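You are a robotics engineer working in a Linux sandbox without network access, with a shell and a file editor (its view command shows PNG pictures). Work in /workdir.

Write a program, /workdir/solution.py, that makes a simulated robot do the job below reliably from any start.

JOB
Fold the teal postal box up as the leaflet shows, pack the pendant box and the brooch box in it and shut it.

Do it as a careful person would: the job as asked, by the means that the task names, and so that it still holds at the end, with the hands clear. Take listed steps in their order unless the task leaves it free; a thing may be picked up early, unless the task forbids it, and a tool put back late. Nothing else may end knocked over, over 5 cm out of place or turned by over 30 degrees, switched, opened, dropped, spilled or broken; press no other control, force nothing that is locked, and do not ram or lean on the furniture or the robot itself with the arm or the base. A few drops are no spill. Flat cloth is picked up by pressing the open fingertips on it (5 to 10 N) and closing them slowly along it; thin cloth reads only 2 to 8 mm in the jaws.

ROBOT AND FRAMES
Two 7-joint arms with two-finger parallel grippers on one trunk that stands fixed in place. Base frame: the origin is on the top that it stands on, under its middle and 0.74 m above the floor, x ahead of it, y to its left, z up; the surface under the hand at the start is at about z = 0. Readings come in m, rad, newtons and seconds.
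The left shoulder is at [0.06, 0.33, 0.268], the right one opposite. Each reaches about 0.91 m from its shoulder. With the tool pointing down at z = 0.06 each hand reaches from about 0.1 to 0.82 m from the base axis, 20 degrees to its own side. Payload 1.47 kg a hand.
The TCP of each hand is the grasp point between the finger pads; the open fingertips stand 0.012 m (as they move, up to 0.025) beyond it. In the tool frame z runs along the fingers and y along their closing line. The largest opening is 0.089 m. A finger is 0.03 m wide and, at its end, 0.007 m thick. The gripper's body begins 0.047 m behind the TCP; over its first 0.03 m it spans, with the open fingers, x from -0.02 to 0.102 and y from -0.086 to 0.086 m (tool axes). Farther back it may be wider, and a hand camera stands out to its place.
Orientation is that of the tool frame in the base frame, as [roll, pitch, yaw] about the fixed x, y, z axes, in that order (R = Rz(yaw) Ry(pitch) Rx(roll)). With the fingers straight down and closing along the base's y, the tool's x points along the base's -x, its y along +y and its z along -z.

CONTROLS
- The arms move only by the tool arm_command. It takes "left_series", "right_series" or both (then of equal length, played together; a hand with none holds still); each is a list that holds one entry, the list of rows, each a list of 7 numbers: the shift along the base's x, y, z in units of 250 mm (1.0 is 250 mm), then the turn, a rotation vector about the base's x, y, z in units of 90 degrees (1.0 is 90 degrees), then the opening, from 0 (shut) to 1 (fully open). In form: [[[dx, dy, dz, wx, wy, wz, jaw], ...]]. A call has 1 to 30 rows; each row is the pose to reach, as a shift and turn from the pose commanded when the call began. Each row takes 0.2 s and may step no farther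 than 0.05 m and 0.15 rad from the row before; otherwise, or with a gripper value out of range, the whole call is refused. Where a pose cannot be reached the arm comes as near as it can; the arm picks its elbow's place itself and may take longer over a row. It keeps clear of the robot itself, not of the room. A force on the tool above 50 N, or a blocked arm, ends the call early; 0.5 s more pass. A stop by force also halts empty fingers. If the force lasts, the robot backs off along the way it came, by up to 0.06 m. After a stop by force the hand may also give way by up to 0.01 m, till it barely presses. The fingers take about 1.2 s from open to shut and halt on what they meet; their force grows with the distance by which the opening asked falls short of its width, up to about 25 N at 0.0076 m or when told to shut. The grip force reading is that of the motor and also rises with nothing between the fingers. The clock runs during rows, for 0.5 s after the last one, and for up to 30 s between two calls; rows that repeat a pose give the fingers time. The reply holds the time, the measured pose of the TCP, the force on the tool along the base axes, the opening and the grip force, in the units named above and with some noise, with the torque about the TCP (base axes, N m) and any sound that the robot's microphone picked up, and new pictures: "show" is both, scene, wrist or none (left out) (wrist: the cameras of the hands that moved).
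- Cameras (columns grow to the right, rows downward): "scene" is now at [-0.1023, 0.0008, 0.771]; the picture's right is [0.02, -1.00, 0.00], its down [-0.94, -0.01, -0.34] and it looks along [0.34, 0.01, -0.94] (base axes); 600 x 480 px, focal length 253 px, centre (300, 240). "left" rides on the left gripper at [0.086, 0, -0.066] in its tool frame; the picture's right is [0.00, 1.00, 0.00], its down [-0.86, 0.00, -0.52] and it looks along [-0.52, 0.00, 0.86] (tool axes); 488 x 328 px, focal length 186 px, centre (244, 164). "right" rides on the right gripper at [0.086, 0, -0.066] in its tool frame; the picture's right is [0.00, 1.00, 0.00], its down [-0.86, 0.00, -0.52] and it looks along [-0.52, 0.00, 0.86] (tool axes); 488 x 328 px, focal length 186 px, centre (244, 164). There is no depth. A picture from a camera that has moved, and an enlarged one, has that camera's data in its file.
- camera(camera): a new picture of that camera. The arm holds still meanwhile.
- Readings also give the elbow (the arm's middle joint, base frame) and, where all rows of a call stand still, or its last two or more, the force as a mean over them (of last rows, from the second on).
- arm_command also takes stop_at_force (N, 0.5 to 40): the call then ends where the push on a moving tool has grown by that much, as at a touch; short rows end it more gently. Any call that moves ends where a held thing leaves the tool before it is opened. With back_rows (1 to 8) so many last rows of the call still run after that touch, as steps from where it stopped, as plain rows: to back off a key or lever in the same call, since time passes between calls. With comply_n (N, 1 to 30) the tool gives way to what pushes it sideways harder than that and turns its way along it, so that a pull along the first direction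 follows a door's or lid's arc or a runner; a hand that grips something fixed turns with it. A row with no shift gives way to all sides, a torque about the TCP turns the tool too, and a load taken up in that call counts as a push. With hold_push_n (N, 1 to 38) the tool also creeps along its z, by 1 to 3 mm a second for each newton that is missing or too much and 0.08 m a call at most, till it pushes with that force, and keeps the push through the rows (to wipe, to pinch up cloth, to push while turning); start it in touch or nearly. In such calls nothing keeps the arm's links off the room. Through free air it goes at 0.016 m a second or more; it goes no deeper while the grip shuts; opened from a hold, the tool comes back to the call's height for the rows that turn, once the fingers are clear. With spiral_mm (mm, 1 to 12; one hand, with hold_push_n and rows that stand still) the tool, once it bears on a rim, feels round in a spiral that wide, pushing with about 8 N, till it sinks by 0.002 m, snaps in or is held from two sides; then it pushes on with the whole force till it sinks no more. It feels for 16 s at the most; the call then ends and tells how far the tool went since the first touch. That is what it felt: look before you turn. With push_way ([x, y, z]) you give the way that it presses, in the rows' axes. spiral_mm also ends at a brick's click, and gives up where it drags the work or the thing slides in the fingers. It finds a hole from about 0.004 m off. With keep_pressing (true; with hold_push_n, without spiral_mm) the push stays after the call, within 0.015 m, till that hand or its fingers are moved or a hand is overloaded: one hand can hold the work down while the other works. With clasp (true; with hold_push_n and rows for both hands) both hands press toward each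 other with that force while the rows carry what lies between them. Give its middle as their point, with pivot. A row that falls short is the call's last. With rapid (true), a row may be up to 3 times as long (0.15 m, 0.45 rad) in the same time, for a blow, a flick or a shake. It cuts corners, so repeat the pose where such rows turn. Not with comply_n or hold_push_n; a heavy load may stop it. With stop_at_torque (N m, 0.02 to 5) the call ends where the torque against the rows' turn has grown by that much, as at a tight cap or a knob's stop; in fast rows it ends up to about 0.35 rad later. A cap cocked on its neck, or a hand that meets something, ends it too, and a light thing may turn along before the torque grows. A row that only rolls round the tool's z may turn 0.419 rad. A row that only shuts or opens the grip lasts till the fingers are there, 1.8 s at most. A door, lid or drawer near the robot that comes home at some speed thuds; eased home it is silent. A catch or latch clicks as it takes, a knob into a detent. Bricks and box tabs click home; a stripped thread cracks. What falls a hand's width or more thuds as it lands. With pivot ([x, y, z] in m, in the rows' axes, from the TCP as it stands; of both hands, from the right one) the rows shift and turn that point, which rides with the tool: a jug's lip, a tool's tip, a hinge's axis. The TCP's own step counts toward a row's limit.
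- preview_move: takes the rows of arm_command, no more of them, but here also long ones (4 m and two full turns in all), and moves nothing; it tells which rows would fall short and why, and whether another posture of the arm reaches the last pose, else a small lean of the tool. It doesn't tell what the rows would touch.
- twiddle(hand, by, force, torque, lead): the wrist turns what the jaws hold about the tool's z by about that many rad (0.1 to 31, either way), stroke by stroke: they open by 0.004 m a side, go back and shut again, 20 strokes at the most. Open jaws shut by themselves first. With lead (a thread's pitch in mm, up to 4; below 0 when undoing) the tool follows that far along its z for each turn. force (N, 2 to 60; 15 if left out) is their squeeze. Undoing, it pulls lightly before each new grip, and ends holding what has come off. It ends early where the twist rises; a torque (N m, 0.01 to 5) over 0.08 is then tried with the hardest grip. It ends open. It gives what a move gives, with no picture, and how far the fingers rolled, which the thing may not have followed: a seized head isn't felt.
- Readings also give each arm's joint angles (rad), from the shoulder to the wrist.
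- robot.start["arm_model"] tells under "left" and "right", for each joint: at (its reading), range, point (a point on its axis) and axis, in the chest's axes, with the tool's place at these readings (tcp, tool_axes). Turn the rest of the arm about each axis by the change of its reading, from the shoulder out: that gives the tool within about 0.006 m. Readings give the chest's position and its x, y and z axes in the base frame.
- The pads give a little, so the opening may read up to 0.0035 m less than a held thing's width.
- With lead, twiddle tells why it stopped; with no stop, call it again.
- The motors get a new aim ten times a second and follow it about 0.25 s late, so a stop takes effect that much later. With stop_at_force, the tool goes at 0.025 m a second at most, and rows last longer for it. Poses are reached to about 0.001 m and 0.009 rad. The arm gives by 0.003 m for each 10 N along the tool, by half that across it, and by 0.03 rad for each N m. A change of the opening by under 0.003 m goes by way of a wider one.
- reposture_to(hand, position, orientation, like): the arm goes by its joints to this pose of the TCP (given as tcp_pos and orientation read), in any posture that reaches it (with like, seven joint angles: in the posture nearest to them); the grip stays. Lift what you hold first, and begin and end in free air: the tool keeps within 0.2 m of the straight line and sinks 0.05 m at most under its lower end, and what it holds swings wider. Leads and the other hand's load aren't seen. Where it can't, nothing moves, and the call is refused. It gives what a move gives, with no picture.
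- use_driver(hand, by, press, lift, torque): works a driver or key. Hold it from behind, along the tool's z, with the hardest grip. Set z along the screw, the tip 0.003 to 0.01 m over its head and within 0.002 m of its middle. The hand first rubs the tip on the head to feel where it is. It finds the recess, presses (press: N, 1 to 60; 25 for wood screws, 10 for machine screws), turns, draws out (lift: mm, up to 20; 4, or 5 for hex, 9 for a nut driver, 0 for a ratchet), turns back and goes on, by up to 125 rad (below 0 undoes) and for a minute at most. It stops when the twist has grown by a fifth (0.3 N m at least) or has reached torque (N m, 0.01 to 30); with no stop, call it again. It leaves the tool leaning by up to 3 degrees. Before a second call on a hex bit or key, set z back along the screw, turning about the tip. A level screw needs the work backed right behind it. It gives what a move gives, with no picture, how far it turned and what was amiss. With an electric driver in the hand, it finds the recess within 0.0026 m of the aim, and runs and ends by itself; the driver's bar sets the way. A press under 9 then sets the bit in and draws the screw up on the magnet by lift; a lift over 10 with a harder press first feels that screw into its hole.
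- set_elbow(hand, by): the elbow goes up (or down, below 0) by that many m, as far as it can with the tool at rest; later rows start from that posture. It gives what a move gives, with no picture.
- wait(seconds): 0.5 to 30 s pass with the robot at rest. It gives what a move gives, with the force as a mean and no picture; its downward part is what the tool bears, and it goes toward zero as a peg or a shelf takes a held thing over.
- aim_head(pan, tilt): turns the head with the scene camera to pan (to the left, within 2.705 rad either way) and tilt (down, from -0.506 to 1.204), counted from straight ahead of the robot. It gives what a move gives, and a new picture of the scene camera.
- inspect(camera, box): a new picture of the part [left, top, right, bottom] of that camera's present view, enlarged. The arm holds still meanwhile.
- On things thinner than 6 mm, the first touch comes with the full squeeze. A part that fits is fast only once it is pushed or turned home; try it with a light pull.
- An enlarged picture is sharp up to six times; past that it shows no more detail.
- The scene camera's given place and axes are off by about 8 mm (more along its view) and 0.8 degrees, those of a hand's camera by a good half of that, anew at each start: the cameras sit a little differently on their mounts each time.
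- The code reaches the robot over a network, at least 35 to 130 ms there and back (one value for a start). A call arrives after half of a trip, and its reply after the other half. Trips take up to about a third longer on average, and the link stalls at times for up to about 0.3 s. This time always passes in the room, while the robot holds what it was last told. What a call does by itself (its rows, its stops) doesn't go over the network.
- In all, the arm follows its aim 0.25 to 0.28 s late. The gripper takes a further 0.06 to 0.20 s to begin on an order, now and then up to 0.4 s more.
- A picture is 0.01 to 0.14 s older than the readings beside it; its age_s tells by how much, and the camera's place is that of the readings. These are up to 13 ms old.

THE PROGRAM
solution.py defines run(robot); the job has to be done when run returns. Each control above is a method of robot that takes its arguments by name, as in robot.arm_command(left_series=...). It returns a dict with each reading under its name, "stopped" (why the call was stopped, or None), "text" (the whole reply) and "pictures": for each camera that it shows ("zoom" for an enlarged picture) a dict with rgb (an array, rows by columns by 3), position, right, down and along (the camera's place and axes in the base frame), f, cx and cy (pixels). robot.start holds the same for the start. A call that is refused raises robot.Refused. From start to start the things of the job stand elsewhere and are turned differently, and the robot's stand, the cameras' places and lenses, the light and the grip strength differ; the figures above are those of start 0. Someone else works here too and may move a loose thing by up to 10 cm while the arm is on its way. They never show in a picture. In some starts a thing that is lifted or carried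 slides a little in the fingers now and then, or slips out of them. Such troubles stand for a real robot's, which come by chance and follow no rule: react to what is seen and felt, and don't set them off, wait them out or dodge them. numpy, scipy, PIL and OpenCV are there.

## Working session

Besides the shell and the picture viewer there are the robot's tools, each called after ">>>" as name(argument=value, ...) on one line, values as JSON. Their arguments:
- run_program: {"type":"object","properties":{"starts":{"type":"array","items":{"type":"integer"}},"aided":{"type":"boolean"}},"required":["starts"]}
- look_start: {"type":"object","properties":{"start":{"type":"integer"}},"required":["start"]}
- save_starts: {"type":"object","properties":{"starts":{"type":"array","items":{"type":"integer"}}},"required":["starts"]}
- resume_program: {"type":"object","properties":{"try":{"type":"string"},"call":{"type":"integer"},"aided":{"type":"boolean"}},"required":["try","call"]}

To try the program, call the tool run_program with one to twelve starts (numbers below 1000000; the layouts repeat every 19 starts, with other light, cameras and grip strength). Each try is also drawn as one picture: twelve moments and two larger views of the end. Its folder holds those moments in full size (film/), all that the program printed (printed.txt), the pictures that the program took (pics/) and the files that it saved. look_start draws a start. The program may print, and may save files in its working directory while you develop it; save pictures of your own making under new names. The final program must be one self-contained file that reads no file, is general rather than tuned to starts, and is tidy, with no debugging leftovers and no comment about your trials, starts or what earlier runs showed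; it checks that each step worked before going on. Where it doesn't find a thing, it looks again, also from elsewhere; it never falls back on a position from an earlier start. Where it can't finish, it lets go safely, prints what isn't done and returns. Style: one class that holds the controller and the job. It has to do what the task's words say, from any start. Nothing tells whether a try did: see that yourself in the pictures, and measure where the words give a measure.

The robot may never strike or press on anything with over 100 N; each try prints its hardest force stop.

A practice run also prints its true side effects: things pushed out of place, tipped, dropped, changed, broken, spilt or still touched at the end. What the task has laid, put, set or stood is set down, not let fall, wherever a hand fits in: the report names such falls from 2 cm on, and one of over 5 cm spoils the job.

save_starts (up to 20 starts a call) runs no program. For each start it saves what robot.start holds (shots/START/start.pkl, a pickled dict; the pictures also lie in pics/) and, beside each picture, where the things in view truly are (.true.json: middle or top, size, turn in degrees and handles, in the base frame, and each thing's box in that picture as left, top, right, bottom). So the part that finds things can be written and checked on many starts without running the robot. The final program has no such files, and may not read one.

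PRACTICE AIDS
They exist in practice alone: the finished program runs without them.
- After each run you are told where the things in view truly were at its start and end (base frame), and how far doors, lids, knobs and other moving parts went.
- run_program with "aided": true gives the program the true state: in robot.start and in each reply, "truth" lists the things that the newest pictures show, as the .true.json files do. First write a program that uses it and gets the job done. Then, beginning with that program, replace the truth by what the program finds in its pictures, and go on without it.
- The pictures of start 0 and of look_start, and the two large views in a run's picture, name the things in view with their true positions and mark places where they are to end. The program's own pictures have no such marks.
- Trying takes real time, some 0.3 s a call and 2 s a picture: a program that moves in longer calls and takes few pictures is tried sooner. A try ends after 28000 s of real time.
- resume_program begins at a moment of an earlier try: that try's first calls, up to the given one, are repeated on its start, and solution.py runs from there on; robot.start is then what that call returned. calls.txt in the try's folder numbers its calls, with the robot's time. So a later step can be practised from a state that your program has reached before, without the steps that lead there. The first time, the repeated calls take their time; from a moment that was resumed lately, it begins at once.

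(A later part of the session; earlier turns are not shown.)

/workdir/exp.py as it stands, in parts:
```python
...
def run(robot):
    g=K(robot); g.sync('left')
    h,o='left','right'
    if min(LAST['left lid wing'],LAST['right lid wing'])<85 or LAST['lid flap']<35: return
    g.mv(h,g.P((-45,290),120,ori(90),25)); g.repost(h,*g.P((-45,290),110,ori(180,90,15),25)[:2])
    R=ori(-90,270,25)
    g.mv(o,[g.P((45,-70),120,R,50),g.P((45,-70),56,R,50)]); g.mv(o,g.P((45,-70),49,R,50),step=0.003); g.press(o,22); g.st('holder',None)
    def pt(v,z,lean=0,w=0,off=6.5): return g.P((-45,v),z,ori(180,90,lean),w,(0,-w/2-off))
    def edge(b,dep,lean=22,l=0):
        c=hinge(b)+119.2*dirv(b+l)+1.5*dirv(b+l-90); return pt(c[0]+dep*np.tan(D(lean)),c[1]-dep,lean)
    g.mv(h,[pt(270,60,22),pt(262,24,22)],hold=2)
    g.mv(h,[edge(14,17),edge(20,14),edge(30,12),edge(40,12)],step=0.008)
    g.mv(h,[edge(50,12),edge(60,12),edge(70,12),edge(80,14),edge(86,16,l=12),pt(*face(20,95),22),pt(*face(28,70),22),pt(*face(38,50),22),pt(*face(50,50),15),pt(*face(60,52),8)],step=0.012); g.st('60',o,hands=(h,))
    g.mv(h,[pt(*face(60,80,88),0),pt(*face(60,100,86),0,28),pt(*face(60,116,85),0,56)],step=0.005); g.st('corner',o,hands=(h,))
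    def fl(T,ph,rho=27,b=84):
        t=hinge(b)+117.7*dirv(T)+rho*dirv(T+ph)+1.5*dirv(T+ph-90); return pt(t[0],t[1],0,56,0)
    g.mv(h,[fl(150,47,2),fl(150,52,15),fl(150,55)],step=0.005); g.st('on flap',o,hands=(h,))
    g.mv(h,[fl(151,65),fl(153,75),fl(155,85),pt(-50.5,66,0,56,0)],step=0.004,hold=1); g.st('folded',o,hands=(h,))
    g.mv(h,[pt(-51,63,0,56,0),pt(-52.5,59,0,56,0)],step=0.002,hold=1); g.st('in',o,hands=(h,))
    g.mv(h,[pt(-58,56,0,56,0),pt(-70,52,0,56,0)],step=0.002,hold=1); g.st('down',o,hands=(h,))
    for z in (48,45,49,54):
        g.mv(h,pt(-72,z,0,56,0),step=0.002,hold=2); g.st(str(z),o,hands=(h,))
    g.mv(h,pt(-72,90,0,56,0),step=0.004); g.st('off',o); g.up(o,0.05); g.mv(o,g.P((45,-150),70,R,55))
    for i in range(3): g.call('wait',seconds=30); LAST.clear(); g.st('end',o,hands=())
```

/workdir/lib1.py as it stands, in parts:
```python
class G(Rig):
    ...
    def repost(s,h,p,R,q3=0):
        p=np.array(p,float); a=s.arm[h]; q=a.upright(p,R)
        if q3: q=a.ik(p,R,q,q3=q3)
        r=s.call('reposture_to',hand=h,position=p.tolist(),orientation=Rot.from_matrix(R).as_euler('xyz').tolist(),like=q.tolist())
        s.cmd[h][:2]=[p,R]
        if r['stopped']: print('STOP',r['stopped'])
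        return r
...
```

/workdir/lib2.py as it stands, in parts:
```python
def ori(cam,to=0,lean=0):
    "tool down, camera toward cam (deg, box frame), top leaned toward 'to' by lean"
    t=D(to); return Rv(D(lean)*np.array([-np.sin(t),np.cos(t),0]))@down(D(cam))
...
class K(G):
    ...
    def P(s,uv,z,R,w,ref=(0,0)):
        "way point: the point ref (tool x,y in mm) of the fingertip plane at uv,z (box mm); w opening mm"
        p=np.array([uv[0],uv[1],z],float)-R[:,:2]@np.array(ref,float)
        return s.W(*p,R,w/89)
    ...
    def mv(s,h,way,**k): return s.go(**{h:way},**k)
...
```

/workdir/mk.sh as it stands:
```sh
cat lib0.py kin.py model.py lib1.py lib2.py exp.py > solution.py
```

```bash
cd /workdir && cat lib0.py kin.py lib1.py
```

```text
import numpy as np, pickle, time, re
from scipy.spatial.transform import Rotation as Rot
np.set_printoptions(precision=4, suppress=True, linewidth=200)
HANDS=('left','right')
def Rz(a): return Rot.from_rotvec([0,0,a]).as_matrix()
def Rv(v): return Rot.from_rotvec(v).as_matrix()
def down(yaw):
    "tool down, tool x (camera side) along yaw"
    return Rz(yaw)@np.diag([1.,-1,-1])
class Rig:
    def __init__(s,robot):
        s.robot=robot; s.r=robot.start; s.cmd={}; s.n=0
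        for h in HANDS: s.cmd[h]=s.meas(h)+[min(1,s.r[h+'_gripper_width']/0.089)]
    def meas(s,h):
        return [np.array(s.r[h+'_tcp_pos']),Rot.from_euler('xyz',s.r[h+'_orientation']).as_matrix()]
    def call(s,name,**k):
        s.n+=1
        r=getattr(s.robot,name)(**k)
        if 'left_tcp_pos' in r: s.r=r
        return r
    def go(s,left=None,right=None,step=0.04,turn=0.13,hold=0,**k):
        "left/right: lists of (p,R,jaw) way points (None keeps)"
        W={h:w for h,w in (('left',left),('right',right)) if w is not None}
        W={h:(w if isinstance(w,list) else [w]) for h,w in W.items()}
        cur={h:list(s.cmd[h]) for h in W}; rows={h:[] for h in W}
        for i in range(max(map(len,W.values()))):
            n=1; tg={}
            for h in W:
                w=W[h][min(i,len(W[h])-1)]
                tg[h]=[c if x is None else np.array(x,float) for c,x in zip(cur[h],w)]
                n=max(n,np.linalg.norm(tg[h][0]-cur[h][0])/step,np.linalg.norm(Rot.from_matrix(tg[h][1]@cur[h][1].T).as_rotvec())/turn)
            n=int(np.ceil(n-1e-9))
            for h in W:
                w=Rot.from_matrix(tg[h][1]@cur[h][1].T).as_rotvec()
                for j in range(1,n+1):
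                    t=j/n; rows[h].append([cur[h][0]*(1-t)+tg[h][0]*t,Rv(w*t)@cur[h][1],float(cur[h][2]*(1-t)+tg[h][2]*t)])
                cur[h]=tg[h]
        for h in W: rows[h]+= [rows[h][-1]]*hold
        for h in W:
            j=s.cmd[h][2]; rows[h]=[list(x) for x in rows[h]]
            for i,x in enumerate(rows[h]):
                run=x[2]
                if abs(x[2]-j)>=0.04 and not 0<abs(rows[h][-1][2]-x[2])<0.04: j=x[2]
                x[2]=j
        N=len(next(iter(rows.values()))); show=k.pop('show',None); a=0; again=0
        while a<N:
            kk=dict(k); b=min(N,a+30)
            if show and b==N: kk['show']=show
            for h in rows:
                p0,R0,_=s.cmd[h]
                kk[h+'_series']=[[[*((p-p0)/0.25).tolist(),*(Rot.from_matrix(R@R0.T).as_rotvec()/(np.pi/2)).tolist(),float(np.clip(j,0,1))] for p,R,j in rows[h][a:b]]]
            r=s.call('arm_command',**kk)
            if not r['stopped']:
                for h in rows: s.cmd[h]=list(rows[h][b-1])
                for h in rows:
                    if max(abs(x) for x in r[h+'_joint angles'][::2])>3.03: raise RuntimeError(f'{h} at limit {r[h+"_joint angles"]}')
                a=b; continue
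            print('STOP',s.n,r['stopped'][:70])
            want={h:list(s.cmd[h]) for h in HANDS}
            i=min(b-1,a+max(0,int(re.search(r'row (\d+)',r['stopped']).group(1))-1))
            s.call('wait',seconds=0.6)
            for h in HANDS:
                if h!=s.pressing: s.cmd[h][:2]=s.meas(h)
            print('    ',s.r['left_force'],s.r['right_force'])
            if 'held thing' not in r['stopped'] or again>3: raise RuntimeError(r['stopped'])
            again+=1
            for h in rows: s.cmd[h][2]=rows[h][i][2]
            s.go(**{h:tuple(rows[h][i] if h in rows else want[h]) for h in HANDS if h!=s.pressing},step=0.01)
            a=i+1
        return r
    def rep(s,tag=''):
        out=f'[{s.n}] {tag} t={s.r["time"]}'
        for h in HANDS:
            p,R=s.meas(h); e=(p-s.cmd[h][0])*1000
            out+=f'\n   {h[0]} p={p} err={e.round(1)} ea={np.linalg.norm(Rot.from_matrix(R@s.cmd[h][1].T).as_rotvec()):.3f} F={s.r[h+"_force"]} w={s.r[h+"_gripper_width"]} q={s.r[h+"_joint angles"]}'
        print(out)
    def extra(s,r):
        for l in r['text'].split('\n'):
            if not l.startswith(('time','left_','right_','chest','head','left joints','right joints','stops so')): print('   !',l)
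def tiplen(jaw):
    return 0.012+np.sqrt(0.055**2-(0.035465-0.0445*(1-jaw))**2)-0.042039
def truth(r):
    return {t['name'].replace('teal postal box','').strip() or 'box':t for t in r.get('truth',[])}
LAST={}
def angles(r):
    T=truth(r); T0=T
    T={k:t for k,t in T.items() if 'now' not in t or abs(t['now']-LAST.get(k,0))>1.4}
    LAST.update({k:t['now'] for k,t in T.items() if 'now' in t})
    s=', '.join(f"{''.join(w[0] for w in k.split()) if k not in('lid','left lid wing','right lid wing') else k.replace(' lid ','').replace('eft','').replace('ight','')}={t['now']:.0f}" for k,t in sorted(T.items()) if 'now' in t)
    if 'box' in T: s+=" | "+' '.join(f"{x*1000:.0f}" for x in T['box']['centre'])+f" y{T['box']['yaw']:.0f} t{T['box']['tilt']}"
    return s
def rodr(a,t):
    K=np.array([[0,-a[2],a[1]],[a[2],0,-a[0]],[-a[1],a[0],0]])
    return np.eye(3)+np.sin(t)*K+(1-np.cos(t))*K@K
def logR(R):
    return Rot.from_matrix(R).as_rotvec()
class Arm:
    def __init__(s,m,side):
        s.P=np.array(m['point'])+[0,0,0.268]; s.A=np.array(m['axis']); s.A/=np.linalg.norm(s.A,axis=1)[:,None]
        s.at=np.array(m['at']); s.lim=np.array(m['range']); s.tcp=np.array(m['tcp'])+[0,0,0.268]; s.R0=np.array(m['tool_axes']).T; s.side=side
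    def fk(s,q):
        R=np.eye(3); t=np.zeros(3); P=np.zeros((7,3)); A=np.zeros((7,3))
        for i in range(7):
            P[i]=R@s.P[i]+t; A[i]=R@s.A[i]
            Ri=rodr(s.A[i],q[i]-s.at[i]); t=t+R@(s.P[i]-Ri@s.P[i]); R=R@Ri
        return P,A,R@s.tcp+t,R@s.R0
    def jac(s,q):
        P,A,p,R=s.fk(q)
        return np.vstack([np.cross(A,p-P).T,A.T]),p,R
    def ik(s,p,R,q,q3=None,n=60):
        q=np.array(q,float)
        for _ in range(n):
            J,p0,R0=s.jac(q); e=np.r_[p-p0,logR(R@R0.T)]
            if q3 is not None:
                J=np.vstack([J,np.eye(7)[2]]); e=np.r_[e,q3-q[2]]
            if np.abs(e).max()<1e-5: break
            dq=J.T@np.linalg.solve(J@J.T+1e-6*np.eye(len(e)),e)
            q+=dq*min(1,0.3/np.abs(dq).max())
        return q
    def upright(s,p,R):
        "solution with the elbow in the upright plane"
        w=p-R[:,2]*0.247; az=np.arctan2(w[1]-0.33*s.side,w[0]-0.06)
        yaw=np.arctan2(R[1,0],R[0,0]); rel=(yaw-az+np.pi)%(2*np.pi)-np.pi
        return s.ik(p,R,[-s.side*az,-0.1,0,2.3,0,0.9,s.side*rel],q3=0)
    def elbow_out(s,q):
        P,A,_,_=s.fk(q); return P[3]+s.side*A[3]*0.075
class G(Rig):
    def __init__(s,robot,m=None):
        super().__init__(robot)
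        m=MODEL
        s.arm={'left':Arm(m['left'],1),'right':Arm(m['right'],-1)}
    def repost(s,h,p,R,q3=0):
        p=np.array(p,float); a=s.arm[h]; q=a.upright(p,R)
        if q3: q=a.ik(p,R,q,q3=q3)
        r=s.call('reposture_to',hand=h,position=p.tolist(),orientation=Rot.from_matrix(R).as_euler('xyz').tolist(),like=q.tolist())
        s.cmd[h][:2]=[p,R]
        if r['stopped']: print('STOP',r['stopped'])
        return r
    def frame(s,x,y,yaw):
        s.c=np.array([x,y,0.]); s.yaw=yaw; s.B=Rz(yaw)
    def W(s,u,v,z,R,jaw):
        "way point from the fingertip middle in box coordinates (mm)"
        Rw=s.B@R
        return (s.c+s.B@np.array([u,v,z])/1000-Rw[:,2]*tiplen(jaw),Rw,jaw)
    def tip(s,h):
        p,R=s.meas(h); return (s.B.T@(p+R[:,2]*tiplen(s.r[h+'_gripper_width']/0.089)-s.c)*1000).round(1)
    def F(s,h): return (s.B.T@np.array(s.r[h+'_force'])).round(1)
    def st(s,tag,cam='scene',wait=0.8,hands=HANDS):
        if wait: s.call('wait',seconds=wait)
        t=' '.join(f"{h[0]}:{s.tip(h)} F{s.F(h)} w{s.r[h+'_gripper_width']*1000:.0f}" for h in hands)
        a=''
        if cam:
            r=s.call('camera',camera=cam); a=angles(r)
        print(f'[{s.n}] {tag}',t,a)
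D=np.radians
def true_frame(r):
    T=truth(r); b=T['box']; c=np.array(b['centre'][:2]); yaw=D(b['yaw'])
    M={'left side':(-86.5,0),'right side':(86.5,0),'back wall':(0,64),'front wall':(0,-64)}
    ax=[]
    A=[(0,0)];Bp=[c]
    for k,m in M.items():
        if k in T: A.append(m); Bp.append(T[k]['pivot'][:2])
    A=np.array(A)/1000; Bp=np.array(Bp); R=Rz(yaw)[:2,:2]
    c=(Bp-A@R.T).mean(0)
    return c[0],c[1],yaw
```

```bash
cd /workdir && cat lib2.py
```

```text
def ori(cam,to=0,lean=0):
    "tool down, camera toward cam (deg, box frame), top leaned toward 'to' by lean"
    t=D(to); return Rv(D(lean)*np.array([-np.sin(t),np.cos(t),0]))@down(D(cam))
def dirv(a): return np.array([np.cos(D(a)),np.sin(D(a))])
OTHER={'left':'right','right':'left'}
class K(G):
    pressing=None
    def P(s,uv,z,R,w,ref=(0,0)):
        "way point: the point ref (tool x,y in mm) of the fingertip plane at uv,z (box mm); w opening mm"
        p=np.array([uv[0],uv[1],z],float)-R[:,:2]@np.array(ref,float)
        return s.W(*p,R,w/89)
    def low(s,R,w):
        return abs(R[2,0])*15+abs(R[2,1])*(w/2+6.5)
    def face(s,R,w,n):
        a,b=n@R[:2,:2]
        return (-15*np.sign(a),0) if abs(a)>abs(b) else (0,-(w/2+6.5)*np.sign(b))
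    def touch(s,p,n,R,w):
        "way point at which the fingertips touch the plane (p,n) near p"
        C=np.array([R[:,:2]@[a*15,b*(w/2+6.5)] for a in(-1,1) for b in(-1,1)]); d=C@n
        k=np.exp(-(d-d.min())/1.5); c=k@C/k.sum(); c+=n*(d.min()-c@n)
        return s.W(*(p-c),R,w/89)
    def mv(s,h,way,**k): return s.go(**{h:way},**k)
    def up(s,h,z=0.10):
        if s.pressing==h: s.follow()
        p,R,j=s.cmd[h]; s.mv(h,[(p,R,min(1,j+0.05)),(np.r_[p[:2],max(z,p[2])],R,min(1,j+0.05))],hold=2)
        if s.pressing==h:
            s.pressing=None; e=s.meas(h)[0]-s.cmd[h][0]; s.cmd[h][0]=s.cmd[h][0]+e
    def hold(s,h,uv,R,w=60,z=3,deep=6):
        lo=s.low(R,w)
        s.mv(h,[s.P(uv,z+70+lo,R,w),s.P(uv,z+8+lo,R,w)])
        s.mv(h,s.P(uv,z+1+lo,R,w),step=0.005)
        s.press(h)
    def press(s,h,N=28):
        s.mv(h,(None,None,None),hold=5,hold_push_n=N,keep_pressing=True,push_way=[0,0,-1]); s.pressing=h; s.pin=s.meas(h)[0]
    def follow(s):
        p=s.meas(s.pressing)[0]; s.c[:2]+=(p-s.pin)[:2]; s.pin=p
    def bite(s,h,pt,n,L,N):
        "press the finger sides on a flat edge; returns edge place and interference"
        s.mv(h,[pt(L+8,60),pt(L+8,8)])
        s.mv(h,pt(L+8,-0.5),step=0.004,hold=1); f0=s.F(h)[:2]@n; t0=s.tip(h)[:2]@n
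        for r in (L-3,L-6,L-9):
            s.mv(h,pt(r,-0.5),step=0.003,hold=1)
            if s.F(h)[:2]@n-f0>3: break
        else: raise RuntimeError('no edge')
        rc=L+8+s.tip(h)[:2]@n-t0; d=N/1.6
        s.mv(h,[pt(rc-d,-2.5),pt(rc-d,3.5)],step=0.002,hold=1); f=s.F(h)[:2]@n-f0
        print(f'   bite edge {rc-L:.1f} f {f:.1f} z {s.tip(h)[2]}')
        return rc-L,d+np.clip((N-f)/1.6,-2,3)
    def crack(s,h,hinge,out,L,R,w=25,N=12,top=38,pr=False):
        n=dirv(out); hinge=np.array(hinge,float)
        ref=s.face(R,w,n)
        def pt(r,z): return s.P(hinge+n*r,z,R,w,ref)
        e,d=s.bite(h,pt,n,L,N); dz=np.clip(3.5-s.tip(h)[2],-2,3)
        s.mv(h,[pt(L*np.cos(a)+e-d,dz+L*np.sin(a)) for a in D(np.linspace(7,top,7))],step=0.002)
        f=s.F(h)[:2]@n; print(f'   top f {f:.1f} z {s.tip(h)[2]}')
        if f<3: raise RuntimeError('slipped')
        s.mv(h,[pt(L+5+e,L*np.sin(D(top))-2),pt(L+5+e,1.5)],step=0.006)
        t0=s.tip(h)[:2]@n; f0=s.F(h)[:2]@n
        for r in (L+e-4,L+e-7,L+e-10,L+e-13):
            s.mv(h,pt(r,1.5),step=0.003,hold=1)
            if s.F(h)[:2]@n-f0>2: break
        else: raise RuntimeError('no edge')
        e2=L+5+e+s.tip(h)[:2]@n-t0-L*np.cos(D(16))
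        print(f'   regrab e {e2:.1f} f {s.F(h)[:2]@n:.1f} holder shift {(s.B.T@(s.meas(s.pressing)[0]-s.pin))[:2]@n*1000:.1f}')
        return e2
    def fold(s,h,hinge,out,L,R,w,end,dwell=0,rho=None,lean=0,pr=False):
        n=dirv(out); rho=rho or L-12; e=s.crack(h,hinge,out,L,R,w); hinge=np.array(hinge,float)+n*e
        ref=s.face(R,w,n)
        def pt(th):
            t=D(th)
            if th<=90: return s.P(hinge+n*(L*np.cos(t)+1.5*np.sin(t)-np.interp(th,(20,60),(2.5,0))),L*np.sin(t)-np.interp(th,(50,90),(L*0.24,L-rho)),R,w,ref)
            return s.touch(np.r_[hinge+n*(rho*np.cos(t)+1.5*np.sin(t)),1.5+rho*np.sin(t)-1.5*np.cos(t)],np.r_[n*np.sin(t),-np.cos(t)],Rv(D(lean*min(1,(th-90)/30))*np.array([-n[1],n[0],0]))@R,w)
        s.mv(h,[pt(a) for a in list(range(20,int(end),10))+[end]],step=0.01)
        if pr: s.st('folded',h,hands=(h,))
        if dwell: s.call('wait',seconds=dwell)
        s.mv(h,[pt(a) for a in np.arange(end-15,75,-15)]+[s.P(hinge+n*25,L-10,R,w,ref),s.P(hinge+n*28,L+25,R,w,ref)],step=0.02)
    def goto(s,h,way):
        p,R,j=way; a=s.arm[h]; q=np.array(s.r[h+'_joint angles']); p0,R0,_=s.cmd[h]; w=logR(R@R0.T); ok=True
        for t in np.linspace(0,1,16)[1:]:
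            q=a.ik(p0+(p-p0)*t,Rv(w*t)@R0,q)
            ok&=bool(np.all((q>a.lim[:,0]+0.1)&(q<a.lim[:,1]-0.1)))
        if ok and abs(q[2])<0.45: return s.mv(h,way)
        s.repost(h,p,R)
        if abs(j-s.cmd[h][2])>0.04: s.mv(h,way)
    def ear(s,h,su,sv,R,end=140,w=8,rho=38,z=12,dwell=0,pr=False,a0=0):
        hinge=np.array([su*89.,sv*61.])
        C=np.array([R[:2,:2]@[a*15,b*(w/2+6.5)] for a in(-1,1) for b in(-1,1)]+[R[:2,:2]@[a*8,b*(w/2+12.5)] for a in(-1,1) for b in(-1,1)])
        def pt(ph,gap=0,z=z):
            t=D(ph); d=np.array([-su*np.sin(t),sv*np.cos(t)]); n=np.array([su*np.cos(t),sv*np.sin(t)])
            return s.P(hinge+d*rho+n*(1.5+gap-(C@n).min()),z,R,w)
        s.mv(h,[pt(a0,22 if a0==0 else 2,75),pt(a0,22 if a0==0 else 2)])
        s.mv(h,[pt(a) for a in list(range(a0,int(end),15))+[end]],step=0.012)
        if pr: s.st('ear in',h,hands=(h,))
        if dwell: s.call('wait',seconds=dwell)
        s.mv(h,[pt(a) for a in np.arange(end-20,65,-20)]+[pt(60),pt(60,0,75)],step=0.025)
    def sync(s,cam='scene'):
        r=s.call('camera',camera=cam)
        if 'box' in truth(r): s.frame(*true_frame(r))
        else: print('no box in',cam)
        print(f'[{s.n}] sync',angles(r))
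    def carry(s,h,poses,**k):
        "move the gripped box through poses (x,y,yaw deg)"
        p,R,j=s.cmd[h]; pb=s.B.T@(p-s.c); Rb=s.B.T@R; way=[]
        cur=np.array([s.c[0],s.c[1],np.degrees(s.yaw)])
        for t in poses:
            t=np.array(t,float); n=int(max(1,abs(t[2]-cur[2])/7))
            for i in range(1,n+1):
                x=cur+(t-cur)*i/n; B=Rz(D(x[2])); way.append((np.r_[x[:2],0]+B@pb,B@Rb,j))
            cur=t
        s.mv(h,way,step=0.02,**k); s.frame(cur[0],cur[1],D(cur[2]))
    def curl(s,h):
        R=ori(270); w=25
        def chain(th,al,rho):
            p=np.array([0,1.5])+45.2*dirv(th)+6.5*dirv(th+al/2)+rho*dirv(th+al)+1.5*dirv(th+al-90)
            return -64-p[0],p[1]
        def pt(v,z,R=R): return s.P((0,v),z,R,w,(-15,0))
        e,d=s.bite(h,lambda r,z:pt(-64-r,z),dirv(270),94.5,9); dz=np.clip(3.5-s.tip(h)[2],-2,3)
        way=[]
        for th in (3,6,9,12,16,20,25,30):
            v,z=chain(th,2*th,43); way.append(pt(v-e+d*np.interp(th,(10,25),(1,0.6)),z+dz-max(0,th-10)*0.5,ori(270,270,max(0,th-12)*0.8)))
        s.mv(h,way,step=0.003); print('   curl',s.F(h))
        if s.F(h)[1]>-1.2: raise RuntimeError('slipped')
        R=ori(270,270,20)
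        s.mv(h,[pt(-85,66,R),pt(-50,68,R),pt(-36,62,R)],step=0.006)
        s.mv(h,[pt(-50,72,R),pt(-90,72,R),pt(-150,70,R),pt(-165,90,R)],step=0.015)
    def roll(s,h,cam):
        def J(d,z,lam,w): return s.P((0,-64-d),z,ori(cam,270,lam),w,(0,(w/2)*np.sign(ori(cam)[:2,1]@dirv(270))))
        s.mv(h,[J(122,50,40,42),J(120,14,40,42)]); s.mv(h,[J(100,14,40,42),J(85,23,40,42),J(60,36,40,42)],step=0.012)
        s.mv(h,[J(30,36,40,42),J(12,36,40,42),J(7,36,40,42),J(3.5,36,40,42),J(3.5,30,38,42),J(3.5,24,35,42),J(2.5,26,26,42),J(2,26,18,38),J(2,25,9,34),J(2,24,0,30),J(2,18,0,30),J(2,12,0,26),J(2,6,0,26)],step=0.009,turn=0.085)
    def lock(s,h,cam):
        R=ori(cam)
        s.mv(h,[s.P((0,-57),6,R,18),s.P((0,-60),7,R,0)],step=0.002,hold=4); print('lock w',s.r[h+'_gripper_width'])
        if s.r[h+'_gripper_width']>0.012: raise RuntimeError('not locked')
        s.mv(h,s.P((0,-60.5),7,R,30),hold=1)
        s.mv(h,[s.P((0,-60.5),56,R,30),s.P((0,-53),56,R,4)],hold=2)
        s.mv(h,s.P((0,-53),44,R,4),step=0.003,hold=2); s.extra(s.r)
        s.mv(h,s.P((0,-53),60,R,35))
    def settle(s,h,want=(0,0)):
        s.call('wait',seconds=1.0); f=s.F(h); d=np.clip((f[:2]-want)/1.3,-10,10)
        p,R,j=s.cmd[h]; s.mv(h,(p+s.B@np.r_[d,0]/1000,R,j),step=0.002,hold=4,hold_push_n=34,keep_pressing=True,push_way=[0,0,-1])
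        s.call('wait',seconds=0.8); s.follow(); print('   holder',f,'->',s.F(h))
    def fold2(s,h,hinge,out,L,cam,end,N=12,w=25,lean=0,lean2=10,rho=None,pr=()):
        n=dirv(out); hinge=np.array(hinge,float); rho=rho or L-12
        ya=ori(cam)[:2,1]@n; pad=abs(ya)>0.7
        def place(r,z,m,lam,w):
            "tip corner that leads against the plane with normal m (r,z) at r,z"
            R=ori(cam,out,lam); ys=[np.sign(ya)*w/2,np.sign(ya)*(w/2+6.5)] if pad else [-w/2-6.5,w/2+6.5]
            C=np.array([R[:,:2]@[a,b] for a in(-15,15) for b in ys]); d=C@np.r_[n*m[0],m[1]]
            k=np.exp(-(d-d.min())/0.3); c=k@C/k.sum()
            return s.W(*(np.r_[hinge+n*r,z]-c),R,w/89)
        z0=(6.5 if pad else 30)*np.sin(D(lean))
        pt=lambda r,z: place(r,z+z0,(1,0),lean,w)
        s.mv(h,[pt(L+8,60),pt(L+8,8)]); s.mv(h,pt(L+8,0.2 if pad else -0.5),step=0.004,hold=2); f0=s.F(h)[:2]@n; t0=s.tip(h)
        for r in (L-3,L-6,L-9):
            s.mv(h,pt(r,-0.5),step=0.003,hold=2)
            if s.F(h)[:2]@n-f0>3: break
        else: raise RuntimeError('no edge')
        e=8+(s.tip(h)-t0)[:2]@n; d=N/2.2; z=-1.5; log=''
        for i in range(5):
            s.mv(h,pt(L+e-d,z),step=0.002,hold=3); F=s.F(h); f=F[:2]@n-f0; up=(s.tip(h)-t0)[2]; log+=f' ({d:.1f} {z:.1f}: f{f:.1f} fz{F[2]:.1f} up{up:.1f})'
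            if abs(f-N)<2 and up<0.6 and F[2]<5: break
            d+=np.clip((N-f)/2,-3,3); z+=-up-0.5 if up>0.4 else np.clip((F[2]-2)/4,0,3)
        print(f'   bite edge {e:.1f}',log); dz=z+0.5; hinge+=n*e
        def arc(th):
            t=D(th); lam=np.interp(th,(60,130),(lean,lean2)); ww=np.interp(th,(50,90),(w,25))
            if th<=90:
                r=L*np.cos(t)+1.5*np.sin(t)-d*np.interp(th,(30,70),(1,0))
                z=L*np.sin(t)-np.interp(th,(0,40,90),(0,2,L-rho))+np.interp(th,(40,70),(z0+dz,0))
                return place(r,z,(1,0),lam,ww)
            return place(rho*np.cos(t)+1.5*np.sin(t),1.5+rho*np.sin(t)-1.5*np.cos(t),(np.sin(t),-np.cos(t)),lam,ww)
        ths=[t for t in list(range(5,50,5) if len(pr)<6 else range(4,50,4))+list(range(50,180,10)) if t<end]+[end]; seg=[]
        for th in ths:
            seg.append(arc(th))
            if th in pr or th==90 or th==end:
                s.mv(h,seg,step=0.005 if th<=90 and L<60 else 0.01,hold=1); seg=[]
                if th in pr: print('cmd',(s.B.T@(s.cmd[h][0]+s.cmd[h][1][:,2]*tiplen(s.cmd[h][2])-s.c)*1000).round(1),end=' '); s.st(str(th),h,hands=(h,),wait=0)
        if end>90: s.mv(h,[arc(a) for a in np.arange(end-15,75,-15)]+[place(32,L-10,(1,0),lean,25),place(36,L+25,(1,0),lean,25)],step=0.02)
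        else: s.mv(h,[place(L+10,L*np.sin(D(end))-15,(1,0),lean,w),place(L+10,L*np.sin(D(end))+15,(1,0),lean,w)],step=0.012)
```

```bash
cd /workdir && python3 - <<'E'
s=open('exp.py').read()
s=s.replace("g.mv(h,g.P((-45,290),120,ori(90),25)); g.repost(h,*g.P((-45,290),110,ori(180,90,15),25)[:2])","g.mv(h,[g.P((20,290),120,ori(90),25),g.P((45,280),110,ori(0,90,15),25)])")
s=s.replace("g.P((45,-70)","g.P((-45,-70)").replace("g.P((45,-150)","g.P((-45,-150)")
s=s.replace("return g.P((-45,v),z,ori(180,90,lean),w,(0,-w/2-off))","return g.P((45,v),z,ori(0,90,lean),w,(0,w/2+off))")
open('exp.py','w').write(s)
E
sh mk.sh; cat exp.py | head -14
```

```text
def hinge(b): return np.array([64,1.5])+45.3*dirv(b)
def face(a,s,b=90): return hinge(b)+s*dirv(a+90)+1.5*dirv(a)
def run(robot):
    g=K(robot); g.sync('left')
    h,o='left','right'
    if min(LAST['left lid wing'],LAST['right lid wing'])<85 or LAST['lid flap']<35: return
    g.mv(h,[g.P((20,290),120,ori(90),25),g.P((45,280),110,ori(0,90,15),25)])
    R=ori(-90,270,25)
    g.mv(o,[g.P((-45,-70),120,R,50),g.P((-45,-70),56,R,50)]); g.mv(o,g.P((-45,-70),49,R,50),step=0.003); g.press(o,22); g.st('holder',None)
    def pt(v,z,lean=0,w=0,off=6.5): return g.P((45,v),z,ori(0,90,lean),w,(0,w/2+off))
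    def edge(b,dep,lean=22,l=0):
        c=hinge(b)+119.2*dirv(b+l)+1.5*dirv(b+l-90); return pt(c[0]+dep*np.tan(D(lean)),c[1]-dep,lean)
    g.mv(h,[pt(270,60,22),pt(262,24,22)],hold=2)
    g.mv(h,[edge(14,17),edge(20,14),edge(30,12),edge(40,12)],step=0.008)
```

>>> resume_program(try="046_start18", call=206, aided=true)

```text
start 18: the program ran to its end; ended at 557 s after 52 calls; force stops 0; side effects: postal lid is still touched; picture: runs/051_start18/film.png
truly, at the start (base frame, m): teal postal box middle [0.188, -0.045, 0.002], turned 101.0 degrees; pendant box middle [0.24, -0.261, 0.009], turned -153.0 degrees; teal postal box inside top [0.186, -0.045, 0.003], turned 101.0 degrees; brooch box middle [0.301, 0.28, 0.009], turned 22.0 degrees; teal postal box left front ear middle [0.297, -0.135, 0.002], turned to -0.0 degrees (shut 90.0, open 0.0); teal postal box inner wall middle [0.324, -0.018, 0.002], turned to -0.0 degrees (shut 90.0, open 0.0); teal postal box right front ear middle [0.255, 0.079, 0.002], turned to -0.0 degrees (shut 90.0, open 0.0); teal postal box wall top middle [0.299, -0.023, 0.002], turned to -0.0 degrees (shut 90.0, open 0.0); teal postal box front wall middle [0.273, -0.028, 0.002], turned to -0.0 degrees (shut 90.0, open 0.0); teal postal box left side middle [0.209, -0.152, 0.002], turned to 0.0 degrees (shut 90.0, open 0.0); teal postal box right side middle [0.167, 0.062, 0.002], turned to 0.0 degrees (shut 90.0, open 0.0); teal postal box left back ear middle [0.125, -0.169, 0.002], turned to 0.0 degrees (shut 90.0, open 0.0); teal postal box back wall middle [0.103, -0.062, 0.002], turned to -0.0 degrees (shut 90.0, open 0.0); teal postal box right back ear middle [0.082, 0.045, 0.002], turned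 to 0.0 degrees (shut 90.0, open 0.0)
truly, at the end (base frame, m): teal postal box middle [0.308, -0.075, 0.002], turned 0.0 degrees; pendant box middle [0.24, -0.261, 0.009], turned -153.0 degrees; teal postal box inside top [0.308, -0.074, 0.003], turned 0.0 degrees; brooch box middle [0.301, 0.28, 0.009], turned 22.0 degrees; teal postal box lid flap middle [0.308, -0.13, 0.105], turned to -1.2 degrees (shut 90.0, open 0.0); teal postal box wall top middle [0.308, -0.136, 0.047], turned to 81.5 degrees (shut 90.0, open 0.0); teal postal box front wall middle [0.308, -0.14, 0.024], turned to 89.4 degrees (shut 90.0, open 0.0); teal postal box inner wall middle [0.308, -0.133, 0.025], turned to 97.4 degrees (shut 90.0, open 0.0); teal postal box right lid wing middle [0.39, -0.069, 0.058], turned to 89.0 degrees (shut 90.0, open 0.0); teal postal box lid middle [0.308, -0.06, 0.071], turned to 70.8 degrees (shut 90.0, open 0.0); teal postal box right side middle [0.395, -0.075, 0.024], turned to 88.7 degrees (shut 90.0, open 0.0); teal postal box left lid wing middle [0.225, -0.07, 0.058], turned to 89.0 degrees (shut 90.0, open 0.0); teal postal box left side middle [0.221, -0.076, 0.024], turned to 88.7 degrees (shut 90.0, open 0.0); teal postal box right back ear middle [0.369, -0.014, 0.025], turned to 89.0 degrees (shut 90.0, open 0.0); teal postal box back wall middle [0.307, -0.009, 0.024], turned to 84.0 degrees (shut 90.0, open 0.0); teal postal box left back ear middle [0.246, -0.014, 0.025], turned to 89.0 degrees (shut 90.0, open 0.0)
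truly, parts that move: teal postal box left front ear turns from 90 (shut) to 0 (open) degrees: -0 at the start, -0 to -0 on the way, -0 at the end; teal postal box inner wall turns from 90 (shut) to 0 (open) degrees: -0 at the start, -0 to 97.9 on the way, 97.4 at the end; teal postal box right front ear turns from 90 (shut) to 0 (open) degrees: -0 at the start, -0 to -0 on the way, -0 at the end; teal postal box wall top turns from 90 (shut) to 0 (open) degrees: -0 at the start, -0 to 81.5 on the way, 81.5 at the end; teal postal box front wall turns from 90 (shut) to 0 (open) degrees: -0 at the start, -0 to 90.6 on the way, 89.4 at the end; teal postal box left side turns from 90 (shut) to 0 (open) degrees: 0 at the start, 0 to 88.9 on the way, 88.7 at the end; teal postal box right side turns from 90 (shut) to 0 (open) degrees: 0 at the start, 0 to 88.9 on the way, 88.7 at the end; teal postal box left back ear turns from 90 (shut) to 0 (open) degrees: 0 at the start, 0 to 92.5 on the way, 89 at the end
[1] sync bw=13, iw=98, lbe=87, lwing=91, ls=89, lf=47, rbe=86, rwing=90, rs=89, wt=81 | 305 -84 2 y0 t0
[6] holder l:[ 45.2 280.6 110.7] F[-0.3 -0.7  0.8] w25 r:[-41.5 -69.7  43.9] F[-4.1 -3.3 23.9] w52 
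[11] 60 l:[46.2 25.9 74.8] F[0.2 2.1 1.5] w0 bw=91, fw=91, lbe=90, lid=57, rbe=90 | 307 -83 2 y0 t0
[14] corner l:[ 46.8   3.9 106.4] F[0.  1.2 0.5] w56  | 307 -83 2 y0 t0
[17] on flap l:[ 46.1 -29.3  96.5] F[-0.2  0.1  1.5] w56 lid=62 | 307 -83 2 y0 t0
[20] folded l:[ 47.3 -24.3  69.4] F[ 0.4 -0.3  4.3] w58 bw=86, lwing=89, lid=80, lf=-0 | 303 -74 2 y5 t0
[23] in l:[ 47.  -25.5  62.2] F[ 0.7 -1.   5.2] w57 lid=84, lf=-23 | 303 -74 2 y5 t0
[26] down l:[ 48.7 -37.4  53.7] F[1.5 7.5 6.3] w57 bw=91, lbe=92, lid=86, lf=-44, rbe=92 | 306 -77 2 y3 t0
[29] 48 l:[ 49.  -38.3  52.4] F[-1.1 12.3 10.8] w57 rwing=89 | 306 -77 2 y2 t0
[32] 45 l:[ 49.2 -39.   51.5] F[-2.5 12.3 14.1] w57 lf=-47 | 307 -77 2 y2 t0
[35] 49 l:[ 49.3 -39.2  51.8] F[-0.5  9.6  7.5] w57  | 307 -77 2 y2 t0
[38] 54 l:[ 48.3 -40.1  53.9] F[0.7 5.4 2.6] w57 bw=88, lbe=89, lid=89, lf=-41, rbe=89 | 307 -77 2 y2 t0
[41] off l:[ 45.7 -42.5  90.7] F[-0.2  1.   1.5] w56 r:[-38.4 -70.5  39.3] F[ 0.4 -6.5 20.9] w52 bw=84, lid=71, lf=-1 | 307 -77 2 y2 t0
[46] end  bw=84, fw=89, iw=98, lbe=89, lwing=89, ls=89, lid=71, rbe=89, rwing=89, rs=89, wt=82 | 308 -75 2 y0 t0
[49] end  bw=84, fw=89, iw=98, lbe=89, lwing=89, ls=89, lid=71, rbe=89, rwing=89, rs=89, wt=82 | 308 -75 2 y0 t0
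[52] end  bw=84, fw=89, iw=97, lbe=89, lwing=89, ls=89, lid=71, rbe=89, rwing=89, rs=89, wt=82 | 308 -75 2 y0 t0
```

View /workdir/runs/051_start18/film.png

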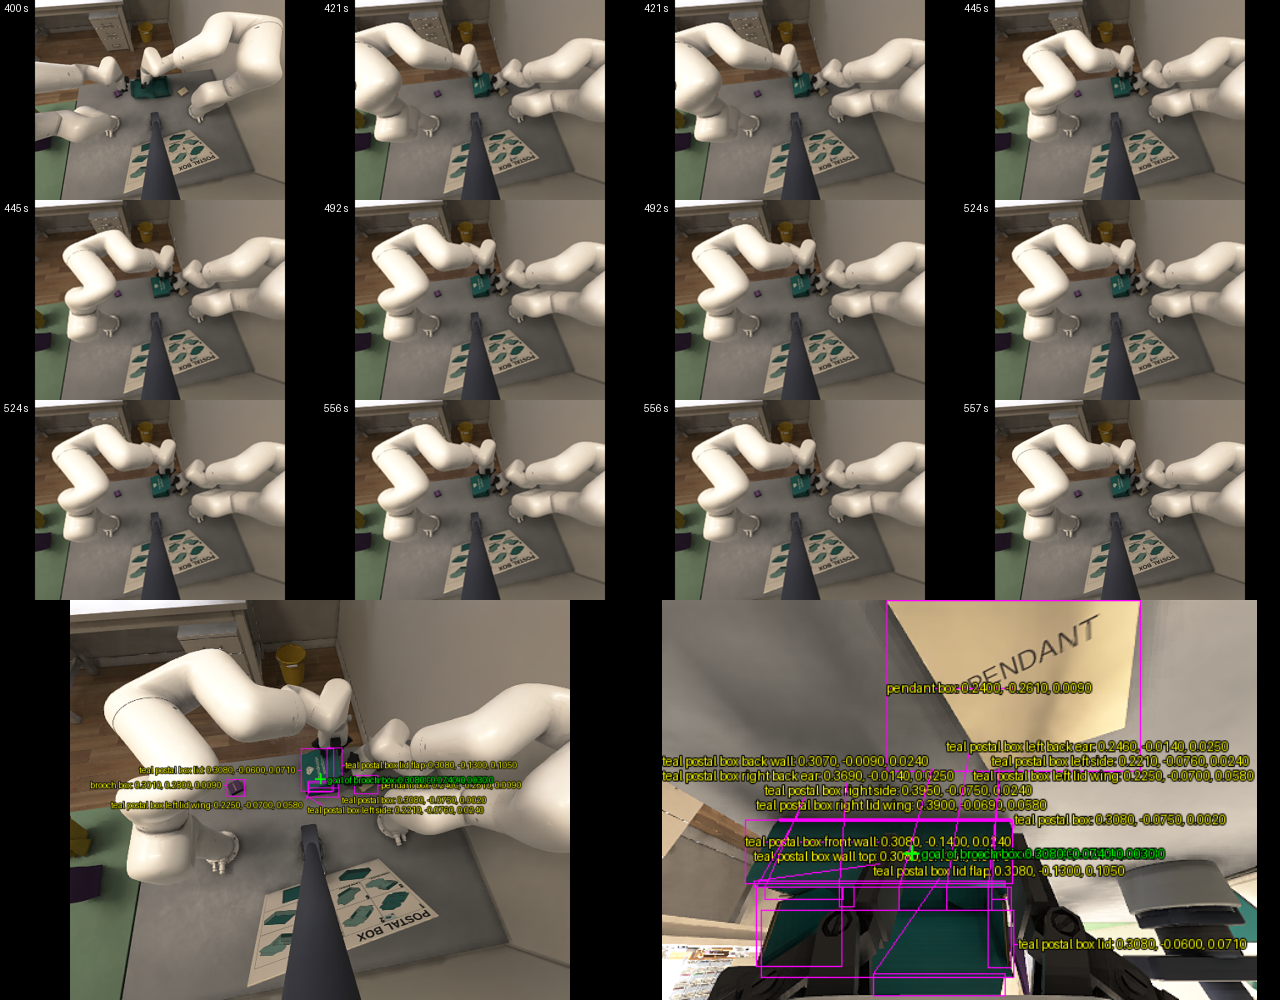

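```bash
cd /workdir && ls runs/051_start18 runs/051_start18/pics runs/051_start18/film; cat tile.py
```

```text
runs/051_start18:
calls.txt
film
film.png
pics
printed.txt
solution.py

runs/051_start18/film:
00_400s.png
01_421s.png
02_421s.png
03_445s.png
04_445s.png
05_492s.png
06_492s.png
07_524s.png
08_524s.png
09_556s.png
10_556s.png
11_557s.png

runs/051_start18/pics:
255_left.json
255_left.png
256_left.json
256_left.png
267_right.json
267_right.png
270_right.json
270_right.png
273_right.json
273_right.png
276_right.json
276_right.png
279_right.json
279_right.png
282_right.json
282_right.png
286_right.json
286_right.png
289_right.json
289_right.png
292_right.json
292_right.png
295_right.json
295_right.png
298_right.json
298_right.png
304_right.json
304_right.png
308_right.json
308_right.png
312_right.json
312_right.png
import sys
from PIL import Image
out=sys.argv[1]; cols=int(sys.argv[2]); ims=[Image.open(f).convert('RGB') for f in sys.argv[3:]]
w=max(i.width for i in ims); h=max(i.height for i in ims)
M=Image.new('RGB',(w*cols,h*((len(ims)+cols-1)//cols)))
for k,i in enumerate(ims): M.paste(i,(k%cols*w,k//cols*h))
M.save(out)
```

```bash
cd /workdir/runs/051_start18/pics && python3 - <<'E'
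from PIL import Image
fs=['267','270','273','276','279','282']
M=Image.new('RGB',(488*3,328*2))
for k,f in enumerate(fs): M.paste(Image.open(f+'_right.png').convert('RGB').rotate(180),(k%3*488,k//3*328))
M.save('/workdir/pics/a.png')
E
```

```text
(no output)
```

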